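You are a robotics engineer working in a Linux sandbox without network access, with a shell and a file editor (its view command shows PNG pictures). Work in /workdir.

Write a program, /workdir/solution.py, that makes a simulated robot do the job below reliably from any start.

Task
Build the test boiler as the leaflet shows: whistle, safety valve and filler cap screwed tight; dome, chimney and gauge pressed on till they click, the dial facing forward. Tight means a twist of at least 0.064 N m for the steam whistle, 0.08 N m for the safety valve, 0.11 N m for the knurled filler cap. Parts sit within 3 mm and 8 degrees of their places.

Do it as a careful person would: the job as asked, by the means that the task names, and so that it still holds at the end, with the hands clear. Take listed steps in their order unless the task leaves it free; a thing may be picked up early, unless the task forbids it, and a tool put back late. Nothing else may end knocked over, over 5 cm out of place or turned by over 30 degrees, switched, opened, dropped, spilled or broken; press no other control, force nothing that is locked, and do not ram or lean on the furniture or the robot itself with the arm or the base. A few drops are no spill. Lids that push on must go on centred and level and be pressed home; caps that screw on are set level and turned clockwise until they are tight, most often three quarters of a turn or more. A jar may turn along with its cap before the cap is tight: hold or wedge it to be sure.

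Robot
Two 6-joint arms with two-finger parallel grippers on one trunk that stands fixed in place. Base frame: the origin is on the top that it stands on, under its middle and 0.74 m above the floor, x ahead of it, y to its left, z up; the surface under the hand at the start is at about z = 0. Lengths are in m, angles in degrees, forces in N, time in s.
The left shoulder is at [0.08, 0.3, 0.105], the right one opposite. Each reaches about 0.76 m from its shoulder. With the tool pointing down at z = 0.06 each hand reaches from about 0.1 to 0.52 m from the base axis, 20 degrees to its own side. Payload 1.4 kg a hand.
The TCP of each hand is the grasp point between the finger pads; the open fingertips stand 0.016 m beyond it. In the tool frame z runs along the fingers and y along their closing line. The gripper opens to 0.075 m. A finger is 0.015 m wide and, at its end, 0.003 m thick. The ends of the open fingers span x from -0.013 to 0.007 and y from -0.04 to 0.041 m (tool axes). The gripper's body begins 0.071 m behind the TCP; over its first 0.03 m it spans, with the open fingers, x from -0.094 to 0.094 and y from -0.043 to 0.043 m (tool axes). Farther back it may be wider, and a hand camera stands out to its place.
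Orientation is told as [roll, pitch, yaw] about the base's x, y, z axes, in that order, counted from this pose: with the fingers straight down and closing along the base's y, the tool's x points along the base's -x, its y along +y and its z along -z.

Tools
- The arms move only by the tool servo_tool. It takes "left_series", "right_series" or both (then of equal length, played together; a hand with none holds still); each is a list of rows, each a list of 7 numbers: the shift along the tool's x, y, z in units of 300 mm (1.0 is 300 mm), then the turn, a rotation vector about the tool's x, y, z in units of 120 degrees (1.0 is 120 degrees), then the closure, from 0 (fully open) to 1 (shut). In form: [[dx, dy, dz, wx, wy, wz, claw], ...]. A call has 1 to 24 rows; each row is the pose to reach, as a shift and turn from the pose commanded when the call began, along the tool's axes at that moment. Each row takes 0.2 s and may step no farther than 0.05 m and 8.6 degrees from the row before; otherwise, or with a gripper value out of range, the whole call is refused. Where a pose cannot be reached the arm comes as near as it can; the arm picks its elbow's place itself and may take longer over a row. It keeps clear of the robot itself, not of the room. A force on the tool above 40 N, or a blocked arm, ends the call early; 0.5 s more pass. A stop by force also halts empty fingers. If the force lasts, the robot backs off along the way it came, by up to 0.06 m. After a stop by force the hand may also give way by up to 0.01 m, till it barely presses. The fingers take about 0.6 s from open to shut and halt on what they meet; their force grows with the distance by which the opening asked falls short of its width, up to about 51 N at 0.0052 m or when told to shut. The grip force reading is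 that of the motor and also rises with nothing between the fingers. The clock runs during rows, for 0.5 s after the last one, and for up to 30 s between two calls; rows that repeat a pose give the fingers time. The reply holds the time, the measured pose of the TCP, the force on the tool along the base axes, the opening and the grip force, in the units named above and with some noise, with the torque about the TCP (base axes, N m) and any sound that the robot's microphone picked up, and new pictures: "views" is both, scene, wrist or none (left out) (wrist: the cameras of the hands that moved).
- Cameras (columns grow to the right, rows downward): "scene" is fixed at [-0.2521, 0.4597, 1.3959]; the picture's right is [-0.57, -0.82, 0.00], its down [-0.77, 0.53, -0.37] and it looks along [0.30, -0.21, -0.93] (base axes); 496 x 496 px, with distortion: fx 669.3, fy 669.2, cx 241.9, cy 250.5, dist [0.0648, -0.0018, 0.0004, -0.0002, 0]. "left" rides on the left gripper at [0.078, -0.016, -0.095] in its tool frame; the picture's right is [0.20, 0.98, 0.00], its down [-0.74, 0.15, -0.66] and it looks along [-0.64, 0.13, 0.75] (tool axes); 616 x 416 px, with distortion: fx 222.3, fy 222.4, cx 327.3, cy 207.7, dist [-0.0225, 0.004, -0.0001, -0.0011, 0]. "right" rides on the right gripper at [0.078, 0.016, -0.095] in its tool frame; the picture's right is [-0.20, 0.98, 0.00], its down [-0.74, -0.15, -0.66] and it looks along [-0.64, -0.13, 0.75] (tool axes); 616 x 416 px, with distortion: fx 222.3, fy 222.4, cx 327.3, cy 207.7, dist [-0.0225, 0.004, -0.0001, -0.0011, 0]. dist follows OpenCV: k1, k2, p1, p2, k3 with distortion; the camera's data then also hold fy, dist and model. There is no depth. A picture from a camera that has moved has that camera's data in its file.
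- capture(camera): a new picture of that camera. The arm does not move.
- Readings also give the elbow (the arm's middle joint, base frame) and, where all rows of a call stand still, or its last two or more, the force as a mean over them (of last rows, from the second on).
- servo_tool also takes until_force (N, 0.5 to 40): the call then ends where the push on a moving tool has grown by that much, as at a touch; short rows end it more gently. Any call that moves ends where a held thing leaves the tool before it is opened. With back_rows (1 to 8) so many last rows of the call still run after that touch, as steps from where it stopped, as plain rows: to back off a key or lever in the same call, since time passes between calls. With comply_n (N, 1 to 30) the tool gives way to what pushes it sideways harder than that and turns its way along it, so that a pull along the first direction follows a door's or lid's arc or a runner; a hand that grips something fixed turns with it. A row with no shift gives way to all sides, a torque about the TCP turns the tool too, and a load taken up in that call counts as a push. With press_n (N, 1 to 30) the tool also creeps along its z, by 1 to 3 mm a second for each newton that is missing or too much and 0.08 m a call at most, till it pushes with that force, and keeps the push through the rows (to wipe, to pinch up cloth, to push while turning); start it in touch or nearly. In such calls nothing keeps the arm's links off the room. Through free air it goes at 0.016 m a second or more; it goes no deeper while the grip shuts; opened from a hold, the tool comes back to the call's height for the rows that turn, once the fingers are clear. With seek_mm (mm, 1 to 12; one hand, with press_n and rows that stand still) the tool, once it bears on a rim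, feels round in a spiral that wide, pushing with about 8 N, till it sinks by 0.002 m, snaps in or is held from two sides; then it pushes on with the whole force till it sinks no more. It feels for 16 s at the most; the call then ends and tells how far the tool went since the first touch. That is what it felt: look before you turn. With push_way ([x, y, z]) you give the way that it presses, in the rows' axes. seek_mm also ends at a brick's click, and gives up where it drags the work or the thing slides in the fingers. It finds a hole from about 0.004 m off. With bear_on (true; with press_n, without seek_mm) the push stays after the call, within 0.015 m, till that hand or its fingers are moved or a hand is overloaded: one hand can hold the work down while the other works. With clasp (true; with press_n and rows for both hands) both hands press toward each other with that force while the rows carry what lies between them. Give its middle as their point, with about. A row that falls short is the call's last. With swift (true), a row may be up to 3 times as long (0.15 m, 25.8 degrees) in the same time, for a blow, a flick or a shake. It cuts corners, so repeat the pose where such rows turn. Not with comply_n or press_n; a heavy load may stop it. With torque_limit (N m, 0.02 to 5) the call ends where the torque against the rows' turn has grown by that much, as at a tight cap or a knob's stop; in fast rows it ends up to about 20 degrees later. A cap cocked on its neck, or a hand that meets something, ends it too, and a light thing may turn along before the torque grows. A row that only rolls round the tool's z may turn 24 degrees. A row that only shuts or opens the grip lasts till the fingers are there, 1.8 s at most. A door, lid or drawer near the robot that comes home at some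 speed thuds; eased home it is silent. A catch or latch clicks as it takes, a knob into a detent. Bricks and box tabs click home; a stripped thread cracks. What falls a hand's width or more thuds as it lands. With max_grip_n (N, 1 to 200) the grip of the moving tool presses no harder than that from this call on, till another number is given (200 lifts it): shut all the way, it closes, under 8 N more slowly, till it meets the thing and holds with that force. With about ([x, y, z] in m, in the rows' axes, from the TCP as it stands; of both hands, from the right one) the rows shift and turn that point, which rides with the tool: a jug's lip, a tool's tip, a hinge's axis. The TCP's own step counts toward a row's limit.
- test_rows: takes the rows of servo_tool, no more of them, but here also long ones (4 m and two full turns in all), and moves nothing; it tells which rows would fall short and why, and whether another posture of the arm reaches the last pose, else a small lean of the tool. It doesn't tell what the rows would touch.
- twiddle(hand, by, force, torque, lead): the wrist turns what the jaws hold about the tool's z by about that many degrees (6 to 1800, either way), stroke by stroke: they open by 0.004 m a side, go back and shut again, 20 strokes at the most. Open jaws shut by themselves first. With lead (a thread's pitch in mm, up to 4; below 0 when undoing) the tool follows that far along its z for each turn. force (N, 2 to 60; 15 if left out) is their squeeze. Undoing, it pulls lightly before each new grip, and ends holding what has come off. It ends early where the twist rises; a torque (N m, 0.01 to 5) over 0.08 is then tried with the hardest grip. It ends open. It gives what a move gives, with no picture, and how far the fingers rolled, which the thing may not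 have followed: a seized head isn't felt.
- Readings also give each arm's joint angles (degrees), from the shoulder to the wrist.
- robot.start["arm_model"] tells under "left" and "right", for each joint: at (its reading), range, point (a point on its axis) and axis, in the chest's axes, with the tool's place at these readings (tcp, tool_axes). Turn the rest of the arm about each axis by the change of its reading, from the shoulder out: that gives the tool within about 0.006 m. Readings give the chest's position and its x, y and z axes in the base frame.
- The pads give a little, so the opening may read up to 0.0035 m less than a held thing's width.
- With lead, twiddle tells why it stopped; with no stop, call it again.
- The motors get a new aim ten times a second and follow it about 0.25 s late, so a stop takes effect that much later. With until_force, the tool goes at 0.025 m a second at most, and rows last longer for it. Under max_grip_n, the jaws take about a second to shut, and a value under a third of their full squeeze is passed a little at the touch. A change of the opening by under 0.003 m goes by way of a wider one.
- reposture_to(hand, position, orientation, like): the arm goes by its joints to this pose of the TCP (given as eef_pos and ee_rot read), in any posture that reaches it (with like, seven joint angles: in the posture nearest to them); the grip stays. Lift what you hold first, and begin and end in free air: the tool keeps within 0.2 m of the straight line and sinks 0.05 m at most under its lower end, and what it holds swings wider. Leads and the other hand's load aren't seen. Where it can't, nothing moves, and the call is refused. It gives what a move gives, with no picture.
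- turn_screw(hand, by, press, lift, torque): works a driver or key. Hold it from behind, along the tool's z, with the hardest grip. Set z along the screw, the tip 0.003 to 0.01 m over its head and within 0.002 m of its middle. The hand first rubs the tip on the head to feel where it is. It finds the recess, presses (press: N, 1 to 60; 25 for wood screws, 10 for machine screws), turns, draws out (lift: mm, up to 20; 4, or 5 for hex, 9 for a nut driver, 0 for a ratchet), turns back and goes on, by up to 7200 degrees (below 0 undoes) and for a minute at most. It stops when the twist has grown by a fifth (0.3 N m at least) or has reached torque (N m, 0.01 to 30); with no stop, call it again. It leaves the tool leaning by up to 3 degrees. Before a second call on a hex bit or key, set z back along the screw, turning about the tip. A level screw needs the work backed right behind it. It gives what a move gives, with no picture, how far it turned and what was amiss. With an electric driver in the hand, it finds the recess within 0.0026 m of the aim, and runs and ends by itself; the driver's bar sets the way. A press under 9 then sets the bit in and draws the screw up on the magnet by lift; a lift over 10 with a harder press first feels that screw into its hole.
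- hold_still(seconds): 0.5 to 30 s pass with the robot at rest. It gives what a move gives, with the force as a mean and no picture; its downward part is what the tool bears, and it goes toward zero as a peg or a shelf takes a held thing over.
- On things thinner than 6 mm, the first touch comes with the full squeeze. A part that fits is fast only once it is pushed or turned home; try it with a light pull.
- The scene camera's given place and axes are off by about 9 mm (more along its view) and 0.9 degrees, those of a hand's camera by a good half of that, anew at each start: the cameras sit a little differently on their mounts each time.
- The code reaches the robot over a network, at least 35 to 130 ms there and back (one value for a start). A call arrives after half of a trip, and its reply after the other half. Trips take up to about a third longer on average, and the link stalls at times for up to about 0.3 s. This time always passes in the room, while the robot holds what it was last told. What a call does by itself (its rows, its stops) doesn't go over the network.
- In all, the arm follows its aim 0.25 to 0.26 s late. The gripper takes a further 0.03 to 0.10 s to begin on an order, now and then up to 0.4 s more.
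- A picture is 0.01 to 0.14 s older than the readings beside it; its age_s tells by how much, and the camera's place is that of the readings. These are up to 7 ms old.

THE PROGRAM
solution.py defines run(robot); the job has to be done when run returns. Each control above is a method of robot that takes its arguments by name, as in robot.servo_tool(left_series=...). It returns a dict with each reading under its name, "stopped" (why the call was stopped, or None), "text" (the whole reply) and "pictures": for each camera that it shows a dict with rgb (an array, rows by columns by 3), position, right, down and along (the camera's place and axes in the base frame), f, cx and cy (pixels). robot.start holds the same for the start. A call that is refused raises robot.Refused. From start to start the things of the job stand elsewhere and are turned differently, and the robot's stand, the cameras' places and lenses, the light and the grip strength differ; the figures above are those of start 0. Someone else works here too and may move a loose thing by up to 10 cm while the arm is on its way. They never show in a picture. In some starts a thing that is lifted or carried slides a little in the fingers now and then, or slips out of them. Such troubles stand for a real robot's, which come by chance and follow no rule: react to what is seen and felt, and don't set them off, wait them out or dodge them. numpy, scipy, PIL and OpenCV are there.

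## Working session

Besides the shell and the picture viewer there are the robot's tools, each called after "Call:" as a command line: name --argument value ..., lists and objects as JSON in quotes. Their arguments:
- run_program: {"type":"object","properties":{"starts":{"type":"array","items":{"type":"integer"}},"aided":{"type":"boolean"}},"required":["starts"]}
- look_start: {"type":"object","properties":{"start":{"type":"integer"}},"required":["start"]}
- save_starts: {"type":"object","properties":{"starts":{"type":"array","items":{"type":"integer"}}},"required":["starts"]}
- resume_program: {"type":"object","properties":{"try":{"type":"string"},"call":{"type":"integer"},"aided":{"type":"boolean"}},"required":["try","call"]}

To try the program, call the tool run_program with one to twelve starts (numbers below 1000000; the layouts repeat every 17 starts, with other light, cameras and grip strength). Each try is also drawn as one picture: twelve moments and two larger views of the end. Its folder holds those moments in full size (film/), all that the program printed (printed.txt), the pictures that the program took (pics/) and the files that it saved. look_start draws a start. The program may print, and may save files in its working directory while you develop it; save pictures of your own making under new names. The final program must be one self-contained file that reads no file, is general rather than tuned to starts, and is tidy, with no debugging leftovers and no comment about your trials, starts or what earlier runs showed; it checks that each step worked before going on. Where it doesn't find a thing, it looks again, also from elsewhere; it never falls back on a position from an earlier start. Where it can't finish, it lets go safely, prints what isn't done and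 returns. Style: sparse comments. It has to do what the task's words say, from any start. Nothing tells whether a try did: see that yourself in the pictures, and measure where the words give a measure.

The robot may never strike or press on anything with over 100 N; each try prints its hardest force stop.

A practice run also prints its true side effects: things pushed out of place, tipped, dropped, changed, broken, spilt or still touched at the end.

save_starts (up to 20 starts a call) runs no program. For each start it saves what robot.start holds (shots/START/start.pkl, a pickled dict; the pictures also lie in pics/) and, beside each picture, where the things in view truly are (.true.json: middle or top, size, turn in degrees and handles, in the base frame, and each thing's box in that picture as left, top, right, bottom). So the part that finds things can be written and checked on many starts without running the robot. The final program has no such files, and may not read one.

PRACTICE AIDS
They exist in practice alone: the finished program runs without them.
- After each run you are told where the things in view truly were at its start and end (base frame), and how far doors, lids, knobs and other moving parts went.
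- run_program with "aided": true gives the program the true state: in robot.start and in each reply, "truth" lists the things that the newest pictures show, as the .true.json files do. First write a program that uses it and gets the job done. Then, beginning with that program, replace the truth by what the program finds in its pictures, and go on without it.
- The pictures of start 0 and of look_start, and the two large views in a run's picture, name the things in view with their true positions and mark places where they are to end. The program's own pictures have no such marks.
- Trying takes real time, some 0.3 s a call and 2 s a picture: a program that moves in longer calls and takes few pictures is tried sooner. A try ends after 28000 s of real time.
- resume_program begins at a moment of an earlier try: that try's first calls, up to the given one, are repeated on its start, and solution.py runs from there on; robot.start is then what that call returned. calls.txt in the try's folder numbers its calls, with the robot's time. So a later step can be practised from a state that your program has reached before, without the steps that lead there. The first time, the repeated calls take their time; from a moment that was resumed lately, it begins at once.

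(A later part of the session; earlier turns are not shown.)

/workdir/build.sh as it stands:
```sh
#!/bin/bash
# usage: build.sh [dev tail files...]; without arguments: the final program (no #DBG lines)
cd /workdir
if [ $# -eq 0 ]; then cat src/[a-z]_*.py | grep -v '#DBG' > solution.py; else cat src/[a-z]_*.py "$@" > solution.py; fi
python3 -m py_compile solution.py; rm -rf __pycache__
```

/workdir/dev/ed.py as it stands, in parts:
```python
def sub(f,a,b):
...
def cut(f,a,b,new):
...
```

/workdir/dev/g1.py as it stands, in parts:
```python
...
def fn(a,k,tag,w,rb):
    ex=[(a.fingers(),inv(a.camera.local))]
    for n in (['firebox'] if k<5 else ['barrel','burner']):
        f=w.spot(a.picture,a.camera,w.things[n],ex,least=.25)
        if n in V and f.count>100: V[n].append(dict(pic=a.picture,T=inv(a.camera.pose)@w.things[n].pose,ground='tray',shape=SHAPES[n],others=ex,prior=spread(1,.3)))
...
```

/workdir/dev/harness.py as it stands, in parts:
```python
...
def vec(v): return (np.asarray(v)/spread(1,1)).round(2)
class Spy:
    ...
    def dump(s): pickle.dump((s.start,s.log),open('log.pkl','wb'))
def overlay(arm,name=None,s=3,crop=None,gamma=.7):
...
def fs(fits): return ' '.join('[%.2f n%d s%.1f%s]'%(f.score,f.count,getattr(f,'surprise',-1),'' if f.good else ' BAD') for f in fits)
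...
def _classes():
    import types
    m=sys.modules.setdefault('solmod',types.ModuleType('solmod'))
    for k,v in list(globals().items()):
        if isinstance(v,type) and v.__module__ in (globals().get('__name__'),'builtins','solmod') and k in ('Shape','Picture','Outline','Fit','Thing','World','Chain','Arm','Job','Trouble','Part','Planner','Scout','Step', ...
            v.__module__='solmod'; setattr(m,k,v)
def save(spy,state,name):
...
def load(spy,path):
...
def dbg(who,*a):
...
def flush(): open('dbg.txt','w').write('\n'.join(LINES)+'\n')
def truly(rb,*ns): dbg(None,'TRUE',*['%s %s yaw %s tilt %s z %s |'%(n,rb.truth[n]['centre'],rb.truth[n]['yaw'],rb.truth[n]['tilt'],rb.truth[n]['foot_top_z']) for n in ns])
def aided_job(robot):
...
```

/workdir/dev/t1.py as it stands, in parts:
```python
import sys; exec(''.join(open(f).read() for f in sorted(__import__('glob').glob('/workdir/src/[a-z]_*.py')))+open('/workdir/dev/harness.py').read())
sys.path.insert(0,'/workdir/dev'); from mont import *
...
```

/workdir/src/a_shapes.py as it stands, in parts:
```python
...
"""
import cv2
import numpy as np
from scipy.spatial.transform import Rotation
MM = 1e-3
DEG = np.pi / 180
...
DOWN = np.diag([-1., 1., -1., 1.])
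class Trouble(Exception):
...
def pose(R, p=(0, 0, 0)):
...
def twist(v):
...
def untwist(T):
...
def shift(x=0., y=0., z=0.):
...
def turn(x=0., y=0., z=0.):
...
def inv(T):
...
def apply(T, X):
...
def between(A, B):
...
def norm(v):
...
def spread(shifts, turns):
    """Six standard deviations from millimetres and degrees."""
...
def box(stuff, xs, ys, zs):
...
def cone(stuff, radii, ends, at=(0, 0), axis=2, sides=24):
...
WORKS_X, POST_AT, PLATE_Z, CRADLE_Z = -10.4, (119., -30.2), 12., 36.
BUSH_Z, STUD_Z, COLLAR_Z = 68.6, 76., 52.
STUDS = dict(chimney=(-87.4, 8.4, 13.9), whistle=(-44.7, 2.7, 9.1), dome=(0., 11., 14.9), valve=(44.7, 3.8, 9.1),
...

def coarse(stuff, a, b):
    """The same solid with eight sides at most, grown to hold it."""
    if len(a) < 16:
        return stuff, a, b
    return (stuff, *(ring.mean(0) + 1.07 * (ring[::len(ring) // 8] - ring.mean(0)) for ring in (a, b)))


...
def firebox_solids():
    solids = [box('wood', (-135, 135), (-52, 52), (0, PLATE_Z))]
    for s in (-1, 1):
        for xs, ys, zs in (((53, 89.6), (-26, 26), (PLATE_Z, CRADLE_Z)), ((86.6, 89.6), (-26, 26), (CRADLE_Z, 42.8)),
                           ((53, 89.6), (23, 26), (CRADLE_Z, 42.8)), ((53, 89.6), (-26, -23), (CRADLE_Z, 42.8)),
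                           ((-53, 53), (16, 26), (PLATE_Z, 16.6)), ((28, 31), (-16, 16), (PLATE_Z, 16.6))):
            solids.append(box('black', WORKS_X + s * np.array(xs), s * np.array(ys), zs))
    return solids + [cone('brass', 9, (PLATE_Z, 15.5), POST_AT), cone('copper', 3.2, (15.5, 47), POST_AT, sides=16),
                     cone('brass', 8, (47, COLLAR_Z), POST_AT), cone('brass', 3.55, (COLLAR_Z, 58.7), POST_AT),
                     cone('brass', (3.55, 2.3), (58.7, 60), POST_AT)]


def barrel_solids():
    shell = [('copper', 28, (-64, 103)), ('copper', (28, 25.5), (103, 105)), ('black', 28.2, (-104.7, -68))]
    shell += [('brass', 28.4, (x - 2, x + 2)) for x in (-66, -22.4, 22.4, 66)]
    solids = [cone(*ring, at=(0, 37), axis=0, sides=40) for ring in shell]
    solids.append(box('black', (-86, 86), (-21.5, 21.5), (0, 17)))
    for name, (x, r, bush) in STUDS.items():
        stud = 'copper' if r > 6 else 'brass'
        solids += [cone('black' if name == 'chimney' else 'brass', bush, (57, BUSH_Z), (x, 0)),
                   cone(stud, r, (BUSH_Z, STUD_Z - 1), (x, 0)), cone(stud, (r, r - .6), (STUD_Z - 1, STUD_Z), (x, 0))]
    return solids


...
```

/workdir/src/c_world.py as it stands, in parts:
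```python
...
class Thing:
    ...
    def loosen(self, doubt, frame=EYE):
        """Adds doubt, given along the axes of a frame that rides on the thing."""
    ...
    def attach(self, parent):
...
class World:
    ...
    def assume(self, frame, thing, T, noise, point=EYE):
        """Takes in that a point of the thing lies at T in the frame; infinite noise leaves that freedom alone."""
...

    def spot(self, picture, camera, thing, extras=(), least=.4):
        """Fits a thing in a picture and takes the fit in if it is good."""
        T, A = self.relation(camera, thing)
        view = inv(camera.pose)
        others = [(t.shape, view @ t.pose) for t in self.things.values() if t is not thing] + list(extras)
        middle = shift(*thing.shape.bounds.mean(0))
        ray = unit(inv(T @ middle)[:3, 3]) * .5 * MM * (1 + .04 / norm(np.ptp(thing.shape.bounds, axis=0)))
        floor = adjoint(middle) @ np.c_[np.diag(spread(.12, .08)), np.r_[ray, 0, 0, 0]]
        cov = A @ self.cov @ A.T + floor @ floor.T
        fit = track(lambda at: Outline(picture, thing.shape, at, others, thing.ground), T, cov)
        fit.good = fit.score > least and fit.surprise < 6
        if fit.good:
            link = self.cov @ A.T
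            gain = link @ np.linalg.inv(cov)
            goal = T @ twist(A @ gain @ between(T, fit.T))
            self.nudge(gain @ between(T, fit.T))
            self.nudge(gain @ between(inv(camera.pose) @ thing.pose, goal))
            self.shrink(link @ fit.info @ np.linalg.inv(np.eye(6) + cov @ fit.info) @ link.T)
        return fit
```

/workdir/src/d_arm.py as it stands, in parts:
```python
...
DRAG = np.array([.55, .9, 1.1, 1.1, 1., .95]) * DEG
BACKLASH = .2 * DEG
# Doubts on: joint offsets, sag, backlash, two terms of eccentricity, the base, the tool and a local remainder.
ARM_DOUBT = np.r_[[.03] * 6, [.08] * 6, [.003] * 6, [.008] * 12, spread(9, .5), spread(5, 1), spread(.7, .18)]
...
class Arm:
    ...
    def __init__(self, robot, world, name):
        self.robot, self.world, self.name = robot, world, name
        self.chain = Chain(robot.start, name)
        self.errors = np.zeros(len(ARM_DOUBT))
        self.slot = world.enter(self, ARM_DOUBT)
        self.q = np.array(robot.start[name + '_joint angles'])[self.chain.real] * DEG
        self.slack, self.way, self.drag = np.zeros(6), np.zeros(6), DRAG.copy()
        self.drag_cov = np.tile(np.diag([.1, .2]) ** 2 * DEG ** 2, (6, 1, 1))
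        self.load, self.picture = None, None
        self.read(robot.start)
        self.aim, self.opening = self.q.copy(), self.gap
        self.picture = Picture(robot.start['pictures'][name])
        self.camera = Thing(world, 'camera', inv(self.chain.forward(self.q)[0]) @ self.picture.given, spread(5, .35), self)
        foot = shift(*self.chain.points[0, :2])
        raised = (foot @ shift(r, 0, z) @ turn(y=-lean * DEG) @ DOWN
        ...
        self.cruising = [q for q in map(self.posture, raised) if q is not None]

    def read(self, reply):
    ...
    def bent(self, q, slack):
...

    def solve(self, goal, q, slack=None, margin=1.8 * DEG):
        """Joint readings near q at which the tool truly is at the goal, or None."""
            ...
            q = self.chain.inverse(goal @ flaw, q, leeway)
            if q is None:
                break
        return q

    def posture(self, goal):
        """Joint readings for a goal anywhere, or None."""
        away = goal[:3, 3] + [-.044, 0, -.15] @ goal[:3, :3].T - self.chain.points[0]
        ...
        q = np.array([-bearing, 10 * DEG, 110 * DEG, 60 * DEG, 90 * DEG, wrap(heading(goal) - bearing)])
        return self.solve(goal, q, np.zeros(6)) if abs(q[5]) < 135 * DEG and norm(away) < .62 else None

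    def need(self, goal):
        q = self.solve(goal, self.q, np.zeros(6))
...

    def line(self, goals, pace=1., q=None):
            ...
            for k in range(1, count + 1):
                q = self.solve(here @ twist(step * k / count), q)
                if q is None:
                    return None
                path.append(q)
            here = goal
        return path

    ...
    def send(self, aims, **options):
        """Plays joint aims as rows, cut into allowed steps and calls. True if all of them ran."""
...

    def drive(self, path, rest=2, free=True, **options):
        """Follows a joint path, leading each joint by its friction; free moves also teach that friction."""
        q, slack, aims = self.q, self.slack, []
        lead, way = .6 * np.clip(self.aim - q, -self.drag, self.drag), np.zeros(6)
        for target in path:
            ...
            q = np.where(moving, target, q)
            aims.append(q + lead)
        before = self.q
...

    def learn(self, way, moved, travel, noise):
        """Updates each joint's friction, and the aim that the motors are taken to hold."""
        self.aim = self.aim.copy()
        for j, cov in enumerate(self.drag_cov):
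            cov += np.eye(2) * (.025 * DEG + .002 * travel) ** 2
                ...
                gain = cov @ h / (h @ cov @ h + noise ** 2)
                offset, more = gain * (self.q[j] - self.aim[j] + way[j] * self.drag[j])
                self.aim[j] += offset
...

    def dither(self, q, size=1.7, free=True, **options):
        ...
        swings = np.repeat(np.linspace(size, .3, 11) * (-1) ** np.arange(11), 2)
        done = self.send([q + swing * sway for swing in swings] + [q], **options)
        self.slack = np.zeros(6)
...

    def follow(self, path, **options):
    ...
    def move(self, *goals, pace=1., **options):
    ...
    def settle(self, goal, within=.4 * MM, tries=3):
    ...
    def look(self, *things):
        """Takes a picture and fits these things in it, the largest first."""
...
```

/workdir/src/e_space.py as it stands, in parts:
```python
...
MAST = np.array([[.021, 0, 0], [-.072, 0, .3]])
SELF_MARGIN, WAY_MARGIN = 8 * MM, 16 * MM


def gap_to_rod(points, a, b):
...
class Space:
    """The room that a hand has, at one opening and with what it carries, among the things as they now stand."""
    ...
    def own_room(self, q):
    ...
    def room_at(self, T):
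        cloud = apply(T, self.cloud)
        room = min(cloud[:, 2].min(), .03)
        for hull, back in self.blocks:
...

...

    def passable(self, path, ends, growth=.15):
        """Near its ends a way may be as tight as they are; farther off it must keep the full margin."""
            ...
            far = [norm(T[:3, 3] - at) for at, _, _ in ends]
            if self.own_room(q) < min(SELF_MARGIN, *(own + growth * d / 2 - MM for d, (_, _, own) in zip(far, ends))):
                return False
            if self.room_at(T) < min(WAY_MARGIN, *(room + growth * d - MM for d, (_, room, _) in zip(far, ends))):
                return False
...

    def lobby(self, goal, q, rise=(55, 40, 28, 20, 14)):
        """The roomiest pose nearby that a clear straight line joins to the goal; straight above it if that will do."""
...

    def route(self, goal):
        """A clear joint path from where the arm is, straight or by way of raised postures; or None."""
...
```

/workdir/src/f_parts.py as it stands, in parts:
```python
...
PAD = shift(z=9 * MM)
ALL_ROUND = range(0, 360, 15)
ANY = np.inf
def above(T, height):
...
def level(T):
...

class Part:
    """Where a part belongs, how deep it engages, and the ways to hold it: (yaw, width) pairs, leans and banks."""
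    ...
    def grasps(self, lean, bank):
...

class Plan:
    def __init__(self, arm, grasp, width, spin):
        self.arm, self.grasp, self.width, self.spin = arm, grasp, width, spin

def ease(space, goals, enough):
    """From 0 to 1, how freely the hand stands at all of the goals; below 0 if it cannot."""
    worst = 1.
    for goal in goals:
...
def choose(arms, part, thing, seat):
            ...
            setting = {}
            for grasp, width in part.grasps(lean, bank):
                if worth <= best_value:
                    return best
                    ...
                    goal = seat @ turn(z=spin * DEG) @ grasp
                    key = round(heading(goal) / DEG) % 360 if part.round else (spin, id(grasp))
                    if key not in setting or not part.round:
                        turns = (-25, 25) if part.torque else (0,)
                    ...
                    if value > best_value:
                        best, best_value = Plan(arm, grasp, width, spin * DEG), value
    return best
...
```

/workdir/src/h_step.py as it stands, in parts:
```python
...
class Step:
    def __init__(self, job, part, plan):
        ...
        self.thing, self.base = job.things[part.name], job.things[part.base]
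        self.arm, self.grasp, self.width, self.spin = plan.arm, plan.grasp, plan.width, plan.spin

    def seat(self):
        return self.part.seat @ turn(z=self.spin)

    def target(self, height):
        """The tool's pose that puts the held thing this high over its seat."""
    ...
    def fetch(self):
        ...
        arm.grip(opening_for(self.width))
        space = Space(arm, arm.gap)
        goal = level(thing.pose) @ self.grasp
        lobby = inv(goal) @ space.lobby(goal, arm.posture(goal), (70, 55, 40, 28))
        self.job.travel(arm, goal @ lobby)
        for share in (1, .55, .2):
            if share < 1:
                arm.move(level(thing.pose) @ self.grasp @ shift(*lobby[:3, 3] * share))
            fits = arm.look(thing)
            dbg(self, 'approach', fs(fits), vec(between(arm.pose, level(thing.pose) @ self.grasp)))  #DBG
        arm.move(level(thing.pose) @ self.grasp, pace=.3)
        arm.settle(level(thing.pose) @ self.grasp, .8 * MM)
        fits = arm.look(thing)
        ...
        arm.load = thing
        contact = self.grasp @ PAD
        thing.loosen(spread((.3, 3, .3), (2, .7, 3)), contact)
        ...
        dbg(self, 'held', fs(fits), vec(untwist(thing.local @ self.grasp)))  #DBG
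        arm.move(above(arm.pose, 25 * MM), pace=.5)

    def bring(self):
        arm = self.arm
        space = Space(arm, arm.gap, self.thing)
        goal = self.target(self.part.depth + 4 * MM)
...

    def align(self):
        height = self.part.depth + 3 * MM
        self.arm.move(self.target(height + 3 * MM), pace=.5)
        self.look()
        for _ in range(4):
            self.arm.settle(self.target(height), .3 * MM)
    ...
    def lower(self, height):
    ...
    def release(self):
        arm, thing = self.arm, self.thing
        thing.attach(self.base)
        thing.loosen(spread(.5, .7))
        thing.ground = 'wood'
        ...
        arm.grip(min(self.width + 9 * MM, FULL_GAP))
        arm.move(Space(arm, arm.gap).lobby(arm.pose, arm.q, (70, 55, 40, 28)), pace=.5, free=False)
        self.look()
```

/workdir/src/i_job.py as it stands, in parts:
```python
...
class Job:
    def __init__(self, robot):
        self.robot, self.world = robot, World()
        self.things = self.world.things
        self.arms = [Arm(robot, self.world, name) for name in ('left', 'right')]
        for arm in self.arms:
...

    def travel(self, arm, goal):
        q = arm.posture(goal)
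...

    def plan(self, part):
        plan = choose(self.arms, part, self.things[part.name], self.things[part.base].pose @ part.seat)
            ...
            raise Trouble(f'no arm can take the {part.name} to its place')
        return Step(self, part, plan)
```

```bash
cd /workdir && python3 - <<'E'
exec(open('dev/ed.py').read())
cut('src/a_shapes.py',"BUSH_Z, STUD_Z, COLLAR_Z =","\n\ndef coarse","""BUSH_Z, STUD_Z, COLLAR_Z = 68.5, 75.8, 52.
STUDS = dict(chimney=(-87.1, 8.1, 13.85), whistle=(-44.5, 2.4, 9.1), dome=(0., 10.65, 14.8), valve=(44.5, 3.4, 9.1),
             cap=(87.1, 4.5, 9.1))
""")
cut('src/a_shapes.py',"    shell = [('copper', 28,","    return solids\n\n\ndef finger","""    shell = [('copper', 27.8, (-64, 103)), ('copper', (27.8, 25.3), (103, 105)), ('black', 28.1, (-104.6, -68))]
    shell += [('brass', 28.2, (x - 2, x + 2)) for x in (-65.9, -22.3, 22.3, 65.9)]
    solids = [cone(*ring, at=(0, 37.2), axis=0, sides=40) for ring in shell]
    solids.append(box('black', (-85.7, 85.7), (-21, 21), (0, 17)))
    for name, (x, stud, bush) in STUDS.items():
        solids += [cone('black' if name == 'chimney' else 'brass', bush, (57, BUSH_Z), (x, 0)),
                   cone('copper' if stud > 6 else 'brass', stud, (BUSH_Z, STUD_Z), (x, 0))]
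""")
sub('src/a_shapes.py',"import cv2\n","import heapq\n\nimport cv2\n")
sub('src/c_world.py',"least=.4","least=.25")
cut('src/e_space.py',"    def lobby(","    def route(",'''    def exit(self, start, q, wanted=20 * MM):
        """Tool poses that lead from a tight place out to free room, straight up as far as that will do."""
        least, own = min(self.room_at(start), 4 * MM) - MM, min(self.own_room(q), SELF_MARGIN) - MM
        queue, seen, best, best_room = [(0., 0, [start], q)], set(), [start], -np.inf
        while queue and len(seen) < 600 and best_room < wanted:
            _, _, path, q = heapq.heappop(queue)
            T = path[-1]
            key = tuple((between(start, T) / spread((3, 1.5, 3), 2)).round())
            if key in seen:
                continue
            seen.add(key)
            room = self.room_at(T)
            q = self.arm.solve(T, q, np.zeros(6)) if room > least else None
            if q is None or self.own_room(q) < own:
                continue
            if room > best_room + .5 * MM:
                best, best_room = path, room
            for k, U in enumerate([above(T, 5 * MM)] + [T @ step for step in SIDESTEPS]):
                aside = norm((U - start)[:2, 3]) + .06 * norm(between(start, U)[3:])
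                heapq.heappush(queue, (.3 * aside - U[2, 3] - 2 * room, 20 * len(seen) + k, path + [U], q))
        return best

''')
sub('src/e_space.py',"SELF_MARGIN, WAY_MARGIN = 8 * MM, 16 * MM\n","""SELF_MARGIN, WAY_MARGIN = 8 * MM, 16 * MM
SIDESTEPS = [twist(sign * step) for step in np.diag(spread((5, 2, 5), 3))[:5] for sign in (1, -1)]
""")
sub('src/e_space.py',"def passable(self, path, ends, growth=.15):","def passable(self, path, ends):")
sub('src/e_space.py',"room + growth * d - MM","room + .15 * d - MM")
sub('src/e_space.py',"own + growth * d / 2 - MM","own + .05 * d - MM")
sub('src/e_space.py',"""        room = min(cloud[:, 2].min(), .03)""","""        room = min(cloud[:, 2].min(), .04)""")
cut('src/f_parts.py',"class Part:","class Plan:",'''class Side:
    """A way to close the jaws on a part: their yaw, its width there, and whether they set it upright and turn it."""

    def __init__(self, yaw, width, rights=True, turns=True):
        self.yaw, self.width = yaw * DEG, width * MM
        self.play = spread((ANY, .3, ANY), (.4 if rights else ANY, ANY, .4 if turns else ANY))


class Part:
    """Where a part belongs, how deep it engages, and the ways to hold it."""

    def __init__(self, name, base, seat, depth, hold, sides, spins, leans=(0, 10, -10, 20, -20, 30), banks=(0,),
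                 force=200, torque=None, clicks=False):
        self.name, self.base, self.seat, self.depth = name, base, shift(*np.array(seat) * MM), depth * MM
        self.spins, self.force, self.torque, self.clicks = spins, force, torque, clicks
        self.round = len(spins) > 2
        self.tilts = sorted(((lean, bank) for lean in leans for bank in banks), key=norm)
        self.hold, self.sides = hold, sides

    def contact(self, side, bank):
        return shift(z=self.hold * MM) @ turn(x=bank * DEG) @ turn(z=side.yaw) @ DOWN


def both(yaw, width, **more):
    return [Side(yaw, width, **more), Side(yaw + 180, width, **more)]


def fitting(name, hold, width, **more):
    sides = [Side(yaw, width, turns=False) for yaw in ALL_ROUND]
    return Part(name, 'barrel', (STUDS[name][0], 0, BUSH_Z), STUD_Z - BUSH_Z, hold, sides, ALL_ROUND, **more)


PARTS = [
    Part('burner', 'firebox', (WORKS_X, 0, PLATE_Z), 4.6, 14.5, both(90, 54) + both(0, 30), (0, 180), force=25),
    Part('barrel', 'firebox', (WORKS_X, 0, CRADLE_Z), 6.8, 33, both(0, 56, rights=False), (0,), (0, 10, -10, 20, -20),
         (0, 10, -10, 18, -18)),
    fitting('whistle', 20, 12, leans=(0,), torque=.064),
    fitting('valve', 18, 14.4, leans=(0,), torque=.08),
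    fitting('cap', 15, 21.4, leans=(0,), torque=.11),
    fitting('dome', 13, 29.6, clicks=True),
    fitting('chimney', 22, 21.6, clicks=True),
    Part('gauge', 'firebox', (*POST_AT, COLLAR_Z), 8, 26, both(0, 12) + both(90, 31, rights=False), (0,), clicks=True)]


''')
cut('src/f_parts.py',"    def __init__(self, arm, grasp, width, spin):","\n\ndef ease","""    def __init__(self, arm, side, contact, grasp, spin):
        self.arm, self.side, self.contact, self.grasp, self.spin = arm, side, contact, grasp, spin
""")
sub('src/f_parts.py',"""            for grasp, width in part.grasps(lean, bank):
""","""            for side in part.sides:
                contact, width = part.contact(side, bank), side.width
                grasp = contact @ turn(y=lean * DEG) @ inv(PAD)
""")
sub('src/f_parts.py',"(spin, id(grasp))","(spin, side)")
sub('src/f_parts.py',"if key not in setting or not part.round:","if key not in setting:")
sub('src/f_parts.py',"Plan(arm, grasp, width, spin * DEG)","Plan(arm, side, contact, grasp, spin * DEG)")
cut('src/h_step.py',"        self.arm, self.grasp, self.width, self.spin","\n    def seat","""        self.arm, self.grasp, self.contact, self.spin = plan.arm, plan.grasp, plan.contact, plan.spin
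        self.side, self.width = plan.side, plan.side.width
""")
cut('src/h_step.py',"        space = Space(arm, arm.gap)\n","        arm.settle(level","""        goal = level(thing.pose) @ self.grasp
        way = [inv(level(thing.pose)) @ T for T in Space(arm, arm.gap).exit(goal, arm.posture(goal))][::-1]
        self.job.travel(arm, level(thing.pose) @ way[0])
        for stretch in (way[:-4], way[-4:-2], way[-2:]):
            fits = arm.look(thing)
            dbg(self, 'approach', fs(fits), vec(between(arm.pose, level(thing.pose) @ self.grasp)))  #DBG
            if stretch:
                arm.move(*(level(thing.pose) @ T for T in stretch))
""")
cut('src/h_step.py',"        contact = self.grasp @ PAD","        fits = arm.look(thing)\n        dbg(self, 'held'","""        thing.loosen(np.where(self.side.play < ANY, spread(3, 2.5), spread(.3, .5)), self.contact)
        self.world.assume(arm, thing, inv(self.grasp) @ self.contact, self.side.play, self.contact)
""")
cut('src/h_step.py',"        space = Space(arm, arm.gap, self.thing)","    def align","""        if self.part.name == 'barrel':
            self.peek()
        goal = self.target(self.part.depth + 6 * MM)
        way = Space(arm, arm.gap, self.thing).exit(goal, arm.need(goal, arm.posture(goal)))[::-1]
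        self.job.travel(arm, way[0])
        self.look()
        arm.move(*(self.target(self.part.depth + 6 * MM) @ inv(goal) @ T for T in way))
        self.look()

    def peek(self):
        \"\"\"Looks at the base from beside, since the held thing hides it from above.\"\"\"
        space = Space(self.arm, self.arm.gap, self.thing)
        for aside, height in ((65, 15), (50, 25), (-50, 25), (40, 15)):
            goal = shift(*self.base.pose[:3, 1] * aside * MM) @ self.target(self.part.depth + height * MM)
            if space.room(self.arm.posture(goal)) > 12 * MM:
                self.job.travel(self.arm, goal)
                self.look()
                return

""")
sub('src/h_step.py',"""        self.arm.move(self.target(height + 3 * MM), pace=.5)
        self.look()
""","")
sub('src/h_step.py',"""        arm.move(Space(arm, arm.gap).lobby(arm.pose, arm.q, (70, 55, 40, 28)), pace=.5, free=False)
""","""        arm.move(*Space(arm, arm.gap).exit(arm.pose, arm.q), free=False)
""")
cut('src/d_arm.py',"    def need(self, goal):","        if q is None:","""    def need(self, goal, near=None):
        q = self.solve(goal, self.q if near is None else near, np.zeros(6))
""")
sub('src/i_job.py',"    def plan(self, part):","""    def park(self, arm):
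        out = 50 * DEG * (1 if arm.name == 'left' else -1)
        self.travel(arm, shift(*arm.chain.points[0, :2]) @ turn(z=out) @ shift(.2, 0, .15) @ DOWN)

    def plan(self, part):""")
sub('src/i_job.py',"        return Step(self, part, plan)","""        if self.working not in (None, plan.arm):
            self.park(self.working)
        self.working = plan.arm
        return Step(self, part, plan)""")
sub('src/i_job.py',"        self.things = self.world.things\n","        self.things, self.working = self.world.things, None\n")
sub('dev/harness.py',"'Step','Plan'","'Step','Side','Plan'")
E
cat > dev/x6.py <<'E'
def run(robot):
    rb,job=aided_job(robot)
    try:
        for part in PARTS[:3]:
            s=job.plan(part); dbg(s,'plan',part.name,vec(untwist(s.grasp)),s.spin/DEG)
            s.fetch(); truly(rb,part.name); s.bring(); s.align(); overlay(s.arm,part.name+'_hover',2); save(rb,(job,s),part.name+'_hover')
            if part.torque: break
            s.lower(-1*MM); truly(rb,part.name,'firebox'); s.release(); truly(rb,part.name,'firebox'); overlay(s.arm,part.name+'_done',2)
            save(rb,(job,s),part.name+'_done')
    finally: rb.dump(); flush()
E
./build.sh dev/harness.py dev/x6.py && time python3 dev/dry.py 0 && cut -c1-150 /tmp/dbg.txt | grep -A8 'plan barrel' | tail -8;  cut -c1-150 /tmp/dbg.txt | tail -22
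```

```text
checkpoint burner_hover call 24
checkpoint burner_done call 29
checkpoint barrel_hover call 55
checkpoint barrel_done call 61
checkpoint whistle_hover call 84
dry ok
n34 t0 l g74.0 F[ 0  0 -1] travelled [-0.3   0.47  0.26  0.    0.02 -0.1 ]
n35 t0 l g74.0 F[ 0  0 -1] approach [0.00 n1265 s0.0 BAD] [ -0.31 -18.94  72.71  -3.     0.02  -0.1 ]
n37 t0 l g74.0 F[ 0  0 -1] approach [0.00 n1318 s0.0 BAD] [-0.1  -5.92 19.25  0.01  0.03 -0.09]
n39 t0 l g74.0 F[ 0  0 -1] approach [0.00 n1235 s0.0 BAD] [-0.01 -3.08  9.55  0.01  0.03 -0.09]
n41 t0 l g74.0 F[ 0  0 -1] at [0.00 n1139 s0.0 BAD] [-0.01  0.01  0.04  0.01 -0.   -0.  ]
n43 t0 l g0.0 F[ 0  0 -1] held [0.00 n662 s0.0 BAD] [-0.01  0.    0.04  0.01 -0.   -0.  ]
 TRUE barrel [0.207, 0.495, 0.042] yaw -90.0 tilt 0 z [0.004, 0.08] |
n47 t0 l g0.0 F[ 0  0 -1] travelled [ 0.14 -0.01 -0.22 -0.    0.04 -0.09]
n48 t0 l g0.0 F[ 0  0 -1] look [0.00 n196 s0.0 BAD] [0.00 n662 s0.0 BAD] off [-0.15 64.93 21.59  0.    0.01 -0.1 ] hand [-0.01  0.    0.04  0.01 -0.  
n50 t0 l g0.0 F[ 0  0 -1] travelled [-0.07  0.03 -0.01 -0.    0.01  0.  ]
n51 t0 l g0.0 F[ 0  0 -1] look [0.00 n356 s0.0 BAD] [0.00 n662 s0.0 BAD] off [ 0.06  4.39 32.72  6.    0.01 -0.  ] hand [-0.01  0.    0.04  0.01 -0.  
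n53 t0 l g0.0 F[ 0  0 -1] look [0.00 n547 s0.0 BAD] [0.00 n662 s0.0 BAD] off [-0.04  0.13 12.69  0.    0.01  0.1 ] hand [-0.01  0.    0.04  0.01 -0.  
n55 t0 l g0.0 F[ 0  0 -1] look [0.00 n541 s0.0 BAD] [0.00 n662 s0.0 BAD] off [-0.04  0.03  9.79  0.    0.01  0.  ] hand [-0.01  0.    0.04  0.01 -0.  
n56 t0 l g0.0 F[ 0  0 -1] lowered [-0.04  0.03 -1.01  0.01  0.01  0.  ]
n57 t0 l g0.0 F[ 0  0 -1] look [0.00 n513 s0.0 BAD] [0.00 n662 s0.0 BAD] off [-0.04  0.03 -1.01  0.01  0.01  0.  ] hand [-0.01  0.    0.04  0.01 -0.  
 TRUE barrel [0.207, 0.495, 0.042] yaw -90.0 tilt 0 z [0.004, 0.08] | firebox [0.185, 0.195, 0.03] yaw -90.0 tilt 0 z [0.0, 0.06] |
n61 t0 l g65.0 F[ 0  0 -1] look [0.00 n312 s0.0 BAD] [0.00 n1342 s0.0 BAD] off [-0.04  0.03 -1.01  0.01  0.01  0.  ] hand 
 TRUE barrel [0.207, 0.495, 0.042] yaw -90.0 tilt 0 z [0.004, 0.08] | firebox [0.185, 0.195, 0.03] yaw -90.0 tilt 0 z [0.0, 0.06] |
n61 t0 l g65.0 F[ 0  0 -1] plan whistle [   0.      0.     29.     23.49 -178.46   -0.  ] 90.0
n66 t0 l g30.0 F[ 0  0 -1] travelled [-0.06  0.1  -0.11  0.   -0.01  0.  ]
n67 t0 l g30.0 F[ 0  0 -1] approach [0.00 n197 s0.0 BAD] [-0.06  0.09 44.89  0.   -0.01  0.  ]
n69 t0 l g30.0 F[ 0  0 -1] approach [0.00 n226 s0.0 BAD] [ 0.03  0.11 19.99  0.   -0.01  0.  ]
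n71 t0 l g30.0 F[ 0  0 -1] approach [0.00 n234 s0.0 BAD] [-0.06  0.1   9.99  0.   -0.01 -0.  ]
n73 t0 l g30.0 F[ 0  0 -1] at [0.00 n244 s0.0 BAD] [ 0.05  0.02 -0.01  0.   -0.01 -0.  ]
n75 t0 l g0.0 F[ 0  0 -1] held [0.00 n117 s0.0 BAD] [ 0.05  0.   -0.01  0.   -0.01 -0.  ]
 TRUE whistle [0.141, -0.021, 0.024] yaw -95.0 tilt 0 z [0.004, 0.043] |
n79 t0 l g0.0 F[ 0  0 -1] travelled [-0.03 -0.01 -0.    0.   -0.   -0.05]
n80 t0 l g0.0 F[ 0  0 -1] look [0.00 n1637 s0.0 BAD] [0.00 n117 s0.0 BAD] off [ 1.83 -1.06 28.37 -2.12 -3.67  0.03] hand [ 0.05  0.   -0.01  0.   -0.0
n82 t0 l g0.0 F[ 0  0 -1] look [0.00 n1644 s0.0 BAD] [0.00 n117 s0.0 BAD] off [-0.03 -0.09 13.3  -0.01  0.01  0.1 ] hand [ 0.05  0.   -0.01  0.   -0.0
n84 t0 l g0.0 F[ 0  0 -1] look [0.00 n1661 s0.0 BAD] [0.00 n117 s0.0 BAD] off [-0.03  0.01 10.3  -0.01  0.01 -0.  ] hand [ 0.05  0.   -0.01  0.   -0.0
real	0m22.120s
user	0m39.046s
sys	0m0.814s
```

Call:
run_program --starts '[0]' --aided true

```text
start 0: the program crashed; ended at 162 s after 87 calls; force stops 0; side effects: boiler whistle is still touched; picture: runs/019_start0/film.png
truly, at the start (base frame, m): ceramic burner middle [0.133, 0.445, 0.012], turned -90.0 degrees; copper boiler barrel middle [0.207, 0.495, 0.042], turned -90.0 degrees; steam whistle middle [0.141, -0.021, 0.024], turned -95.0 degrees; safety valve middle [0.136, -0.087, 0.02], turned -95.0 degrees; knurled filler cap middle [0.131, -0.153, 0.014], turned -95.0 degrees; brass steam dome middle [0.217, -0.027, 0.018], turned -95.0 degrees; black chimney middle [0.211, -0.093, 0.04], turned -95.0 degrees; pressure gauge middle [0.206, -0.159, 0.027], turned -95.0 degrees; boiler leaflet middle [0.427, 0.205, 0.133], turned -90.0 degrees; boiler firebox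 middle [0.185, 0.195, 0.03], turned -90.0 degrees; shallow cream tray middle [0.175, 0.495, 0.007], turned -90.0 degrees; shallow white tray middle [0.174, -0.09, 0.007], turned -95.0 degrees; yellow duster middle [0.562, 0.524, 0.019], its own corners [[0.654, 0.587, 0.015], [0.647, 0.48, 0.003], [0.454, 0.465, 0.005], [0.603, 0.625, 0.015]], 30% lying open; blue sock middle [0.4, 0.669, 0.003], its own corners (two of the hem, then the upper outer ends) [[0.219, 0.713, 0.006], [0.394, 0.585, 0.002], [0.594, 0.684, 0.003], [0.557, 0.75, 0.006]], the middle of its top edge [0.372, 0.681, 0.002], 100% lying open
truly, at the end (base frame, m): copper boiler barrel middle [0.185, 0.205, 0.074], turned -90.0 degrees; steam whistle middle [0.185, 0.247, 0.153], turned 1.0 degrees; safety valve middle [0.136, -0.087, 0.02], turned -95.0 degrees; knurled filler cap middle [0.131, -0.153, 0.014], turned -95.0 degrees; brass steam dome middle [0.217, -0.027, 0.018], turned -95.0 degrees; black chimney middle [0.211, -0.093, 0.04], turned -95.0 degrees; pressure gauge middle [0.206, -0.159, 0.027], turned -95.0 degrees; boiler firebox middle [0.185, 0.195, 0.03], turned -90.0 degrees; boiler leaflet middle [0.427, 0.205, 0.133], turned -90.0 degrees; shallow cream tray middle [0.175, 0.495, 0.007], turned -90.0 degrees; shallow white tray middle [0.174, -0.09, 0.007], turned -95.0 degrees
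checkpoint burner_hover call 26
checkpoint burner_done call 31
checkpoint barrel_hover call 61
checkpoint barrel_done call 66
Traceback (most recent call last):
  File "solution.py", line 1228, in run
    s.fetch(); truly(rb,part.name); s.bring(); s.align(); overlay(s.arm,part.name+'_hover',2); save(rb,(job,s),part.name+'_hover')
                                    ~~~~~~~^^
  File "solution.py", line 1092, in bring
    arm.move(*(self.target(self.part.depth + 6 * MM) @ inv(goal) @ T for T in way))
    ~~~~~~~~^^^^^^^^^^^^^^^^^^^^^^^^^^^^^^^^^^^^^^^^^^^^^^^^^^^^^^^^^^^^^^^^^^^^^^^
  File "solution.py", line 751, in move
    return self.follow(self.line(goals, pace), **options)
           ~~~~~~~~~~~^^^^^^^^^^^^^^^^^^^^^^^^^^^^^^^^^^^
  File "solution.py", line 744, in follow
    raise Trouble(f'the {self.name} arm finds no way to its goal')
solmod.Trouble: the left arm finds no way to its goal
```

```bash
cd /workdir && cat runs/019_start0/dbg.txt | cut -c1-190 | sed -n '/plan barrel/,$p'
```

```text
n31 t55 l g39.6 F[ 0  0 -2] plan barrel [  0.     2.78  41.56 162.    -0.     0.  ] 0.0
n36 t66 l g74.6 F[-1 -2 -2] travelled [-1.9   0.57  1.74 -0.56 -0.25 -0.3 ]
n37 t66 l g74.6 F[-1 -2 -2] approach [0.36 n1263 s2.5] [ -0.74 -20.08  74.74  -0.89   1.36   0.21]
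n39 t70 l g74.6 F[ 1 -1  2] approach [0.37 n1311 s1.6] [ 0.9  -6.24 19.39 -0.15  0.28 -0.26]
n41 t72 l g74.6 F[0 0 1] approach [0.34 n1255 s1.9] [-0.67 -3.31 10.56 -0.07 -0.31 -0.16]
n44 t79 l g74.6 F[0 0 0] at [0.30 n1083 s2.5] [ 0.35 -0.07 -1.    0.19 -0.01  0.05]
n46 t81 l g55.7 F[1 0 0] held [0.27 n1094 s3.7] [-0.25 -0.68 -0.94  0.27 -0.4   0.23]
 TRUE barrel [0.211, 0.5, 0.055] yaw -90.0 tilt 0 z [0.016, 0.094] |
n50 t89 l g55.7 F[-2  2 -6] travelled [ 5.36  7.28 -6.19 -0.34  1.33  0.82]
n51 t89 l g55.7 F[-2  2 -6] look [0.56 n236 s1.0] [0.29 n1091 s1.5] off [-10.23  71.26  13.27   0.32   1.47   0.44] hand [-0.22 -0.76 -0.98  0.34 -0.34  0.29]
n53 t93 l g55.7 F[ 2  1 -5] travelled [ 3.81  1.56 -0.99 -0.28  0.94  0.49]
n54 t93 l g55.7 F[ 2  1 -5] look [0.55 n332 s1.1] [0.33 n1079 s3.9] off [-3.37  1.12 26.15  0.41  1.23 -0.11] hand [ 0.02 -0.87 -1.16  0.43 -0.21  0.23]
n56 t95 l g55.7 F[ 2  0 -4] look [0.59 n330 s1.0] [0.34 n1080 s2.8] off [-2.67  0.11 25.67  0.41  1.11 -0.05] hand [ 0.15 -0.92 -1.27  0.49 -0.14  0.21]
n61 t113 l g55.7 F[-1  0 -7] look [0.51 n353 s1.4] [0.34 n1081 s2.2] off [ 0.27 -0.03  9.75  0.06 -0.06 -0.29] hand [ 0.24 -0.96 -1.34  0.54 -0.12  0.2 ]
n62 t116 l g55.7 F[3 0 3] lowered [ 0.96  0.4   0.24  0.21 -0.23 -0.12]
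n63 t116 l g55.7 F[3 0 3] look [0.52 n375 s1.1] [0.36 n1080 s1.8] off [ 1.2   0.61  0.16  0.46 -0.19 -0.09] hand [ 0.29 -0.98 -1.38  0.57 -0.1   0.2 ]
 TRUE barrel [0.185, 0.205, 0.074] yaw -90.0 tilt 1 z [0.036, 0.112] | firebox [0.185, 0.195, 0.03] yaw -90.0 tilt 0 z [0.0, 0.06] |
n66 t121 l g64.4 F[ 0 -1 -3] look [0.53 n384 s1.0] [0.37 n1318 s0.8] off [ 1.26  0.87  0.1   0.38 -0.25  0.21] hand 
 TRUE barrel [0.184, 0.205, 0.074] yaw -90.0 tilt 0 z [0.036, 0.112] | firebox [0.185, 0.195, 0.03] yaw -90.0 tilt 0 z [0.0, 0.06] |
n66 t121 l g64.4 F[ 0 -1 -3] plan whistle [   0.      0.     29.     23.49 -178.46   -0.  ] 90.0
n69 t127 l g29.4 F[ 1 -1  1] travelled [212.02  12.4   75.68  -4.37 -16.59 160.02]
n70 t127 l g29.4 F[ 1 -1  1] approach [0.00 n0 s-1.0 BAD] [208.15   3.83 119.68  -4.37 -16.59 160.02]
n73 t133 l g29.7 F[ 0 -1  0] approach [0.41 n170 s0.6] [-54.33 -77.38  52.41   5.9  -11.11  29.95]
n75 t136 l g29.7 F[ 0 -1  2] approach [0.40 n213 s3.0] [-13.51  -8.27  14.93   1.22  -0.59   0.65]
n80 t153 l g29.7 F[ 0 -1  0] at [0.39 n246 s2.0] [-0.6  -0.76 -1.08  0.11 -0.23 -0.22]
n82 t155 l g10.6 F[0 1 0] held [0.32 n165 s0.6] [-0.76  0.14 -1.1   0.02 -0.2  -0.07]
 TRUE whistle [0.141, -0.019, 0.045] yaw -94.0 tilt 1 z [0.026, 0.065] |
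n86 t162 l g10.6 F[ 1 -1  2] travelled [-1.7   0.01  0.8  -0.43 -0.08 -0.52]
n87 t162 l g10.6 F[ 1 -1  2] look [0.32 n1679 s3.3] [0.33 n166 s0.5] off [-0.53 -2.   30.33 -0.47 -1.02 -0.3 ] hand [-0.69  0.18 -1.14 -0.02 -0.14 -0.05]
```

```bash
cd /workdir && cat > dev/shorts.py <<'E'
import pickle,sys,re
st,log=pickle.load(open(f'/workdir/runs/{sys.argv[1]}/log.pkl','rb'))
for i,(k,kw,r,t) in enumerate(log):
    if k in('capture','test_rows'): continue
    ex=[l for l in r['text'].split('\n') if not l.startswith(('left_','right_','chest','time_s','left joints','right joints'))]
    if ex:
        h=kw.get('hand') or ('left' if 'left_series' in kw else 'right'); print(i+1,k,t,len(kw.get(h+'_series',[])),r[h+'_joint angles'],' '.join(ex)[:400])
E
python3 dev/shorts.py 019_start0
```

```text
53 servo_tool look 12 [16.8, -17.0, 0.0, 126.2, 85.6, 84.8, 105.2] left hand out of reach, approached as far as the arm can: row 10 (row 10: joint 4 at its end (1 is at the shoulder); short by 0.004 m and 1.0 degrees)
55 servo_tool look 6 [17.0, -17.0, 0.0, 126.3, 85.6, 84.6, 105.3] left hand out of reach, approached as far as the arm can: row 1 (row 1: joint 4 at its end (1 is at the shoulder); short by 0.011 m and 3.0 degrees)
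65 servo_tool look 24 [15.5, -15.8, 0.0, 125.0, 86.4, 81.5, 103.1] left hand out of reach, approached as far as the arm can: row 7 (row 7: joint 4 at its end (1 is at the shoulder); short by 0.007 m and 0.0 degrees)
69 servo_tool plan 15 [18.0, -17.9, 0.0, 120.0, 85.5, 82.6, 96.7] stopped in row 5 (left hand): the held thing left the tool; the commanded pose is now the measured one
72 servo_tool approach 11 [68.3, 17.7, 0.0, 91.5, 79.9, 94.2, 17.1] stops so far: 1 stopped in row 11 (left hand): the arm was blocked; the commanded pose is now the measured one
74 servo_tool approach 9 [77.1, 22.7, 0.0, 94.6, 60.9, 90.1, -3.8] stops so far: 1
76 servo_tool approach 4 [77.9, 25.6, 0.0, 93.7, 58.2, 89.0, -3.7] stops so far: 1
77 servo_tool approach 23 [77.8, 26.0, 0.0, 93.1, 59.5, 89.3, -3.7] stops so far: 1
78 servo_tool approach 23 [77.7, 25.9, 0.0, 93.7, 58.3, 89.3, -3.7] stops so far: 1
79 servo_tool approach 23 [77.8, 25.9, 0.0, 93.6, 58.4, 89.1, -3.7] stops so far: 1
81 servo_tool at 3 [77.7, 25.9, 0.0, 93.6, 58.4, 89.0, -3.7] stops so far: 1
83 servo_tool held 5 [77.5, 25.3, 0.0, 89.3, 64.4, 89.0, -3.8] stops so far: 1
85 servo_tool held 11 [42.2, -5.5, 0.0, 94.5, 77.3, 89.8, 13.0] stops so far: 1
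86 servo_tool held 11 [13.7, -23.1, 0.0, 114.4, 86.3, 88.3, 27.2] stops so far: 1
```

```bash
cd /workdir && python3 - <<'E'
exec(open('dev/ed.py').read())
sub('src/d_arm.py',"BACKLASH = .2 * DEG\n","STIFFNESS = np.array([80, 80, 80, 10, 10, 10])\nBACKLASH = .2 * DEG\n")
sub('src/d_arm.py',"self.load, self.picture = None, None","self.load, self.lift = None, 0.")
sub('src/d_arm.py',"margin=1.8 * DEG):","margin=1.5 * DEG):")
sub('src/d_arm.py',"    def posture(self, goal):\n        \"\"\"Joint readings for a goal anywhere, or None.\"\"\"","    def posture(self, goal):\n        \"\"\"Joint readings for a goal anywhere, with some travel to spare, or None.\"\"\"")
sub('src/d_arm.py',"self.solve(goal, q, np.zeros(6)) if abs","self.solve(goal, q, np.zeros(6), SPARE) if abs")
sub('src/d_arm.py',"BACKLASH = .2 * DEG\n","BACKLASH, SPARE = .2 * DEG, 4 * DEG\n")
sub('src/d_arm.py',"    def drive(self, path,","""    def strain(self, q):
        \"\"\"How far the joints must be led to give the upward force `lift` at the load.\"\"\"
        if not self.lift:
            return np.zeros(6)
        T, J = self.bent(q, self.slack)
        point = apply(self.load.local, self.load.shape.bounds.mean(0))
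        return self.lift * (T[2, :3] @ J[:3] + np.cross(point, T[2, :3]) @ J[3:]) / STIFFNESS

    def drive(self, path,""")
sub('src/d_arm.py',"np.clip(self.aim - q, -self.drag","np.clip(self.aim - self.strain(q) - q, -self.drag")
sub('src/d_arm.py',"aims.append(q + lead)","aims.append(q + lead + self.strain(q))")
sub('src/d_arm.py',"""        self.aim = self.aim.copy()
""","""        self.aim, lag = self.aim.copy(), self.aim - self.strain(self.q) - self.q
""")
sub('src/d_arm.py',"(self.q[j] - self.aim[j] + way[j] * self.drag[j])","(way[j] * self.drag[j] - lag[j])")
sub('src/d_arm.py',"""        done = self.send([q + swing * sway for swing in swings] + [q], **options)""","""        middle = q + self.strain(q)
        done = self.send([middle + swing * sway for swing in swings] + [middle], **options)""")
sub('src/e_space.py',"""        queue, seen, best,""","""        spare = min(SPARE, abs(q[:, None] - self.arm.chain.limits).min() - .3 * DEG)
        queue, seen, best,""")
sub('src/e_space.py',"self.arm.solve(T, q, np.zeros(6)) if room","self.arm.solve(T, q, np.zeros(6), spare) if room")
cut('src/i_job.py',"    def travel(","    def park","""    def leave(self, arm):
        \"\"\"Draws the hand out to free room.\"\"\"
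        for _ in range(4):
            way = Space(arm, arm.gap, arm.load).exit(arm.pose, arm.q)[1:]
            if not way or arm.move(*way, free=False):
                return
        raise Trouble(f'the {arm.name} hand cannot get clear')

    def travel(self, arm, goal):
        q = arm.posture(goal)
        for _ in range(3):
            if arm.follow(None if q is None else Space(arm, arm.gap, arm.load).route(q)):
                dbg(arm, 'travelled', vec(between(arm.pose, goal)))  #DBG
                return
            self.leave(arm)
        raise Trouble(f'the {arm.name} arm is held up on its way')

""")
sub('src/h_step.py',"        arm.move(*Space(arm, arm.gap).exit(arm.pose, arm.q), free=False)\n","        self.job.leave(arm)\n")
sub('src/h_step.py',"        arm.move(above(arm.pose, 25 * MM), pace=.5)\n","        arm.lift = self.part.weight\n        self.job.leave(arm)\n")
sub('src/h_step.py',"""        thing.attach(self.base)
""","""        if arm.lift:
            arm.lift = 0.
            arm.drive([arm.q], free=False)
        thing.attach(self.base)
""")
sub('src/f_parts.py',"force=200, torque=None, clicks=False):","force=200, weight=0., torque=None, clicks=False):")
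sub('src/f_parts.py',"self.spins, self.force, self.torque, self.clicks = spins, force, torque, clicks","self.spins, self.force, self.weight, self.torque, self.clicks = spins, force, weight, torque, clicks")
sub('src/f_parts.py',"(0, 10, -10, 18, -18)),","(0, 10, -10, 18, -18), weight=6.),")
sub('src/h_step.py',"arm.need(goal, arm.posture(goal))","arm.need(goal, arm.posture(self.target(0)))")
cut('src/d_arm.py',"                q = self.solve(here @ twist","            here = goal","""                q = self.solve(here @ twist(step * k / count), q)
                if q is None:
                    return None
                path.append(q)
""")
sub('src/h_step.py',"""        arm.move(*(self.target(self.part.depth + 6 * MM) @ inv(goal) @ T for T in way))
""","""        arm.move(*way[1:-2], self.target(self.part.depth + 6 * MM))
""")
E
./build.sh dev/harness.py dev/x6.py && time python3 dev/dry.py 0 && python3 dev/dry.py 5
```

```text
checkpoint burner_hover call 23
checkpoint burner_done call 28
checkpoint barrel_hover call 55
checkpoint barrel_done call 62
checkpoint whistle_hover call 88
dry ok
checkpoint burner_hover call 23
checkpoint burner_done call 28
checkpoint barrel_hover call 56
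checkpoint barrel_done call 62
checkpoint whistle_hover call 88
dry ok
real	0m24.285s
user	0m41.032s
sys	0m0.996s
```

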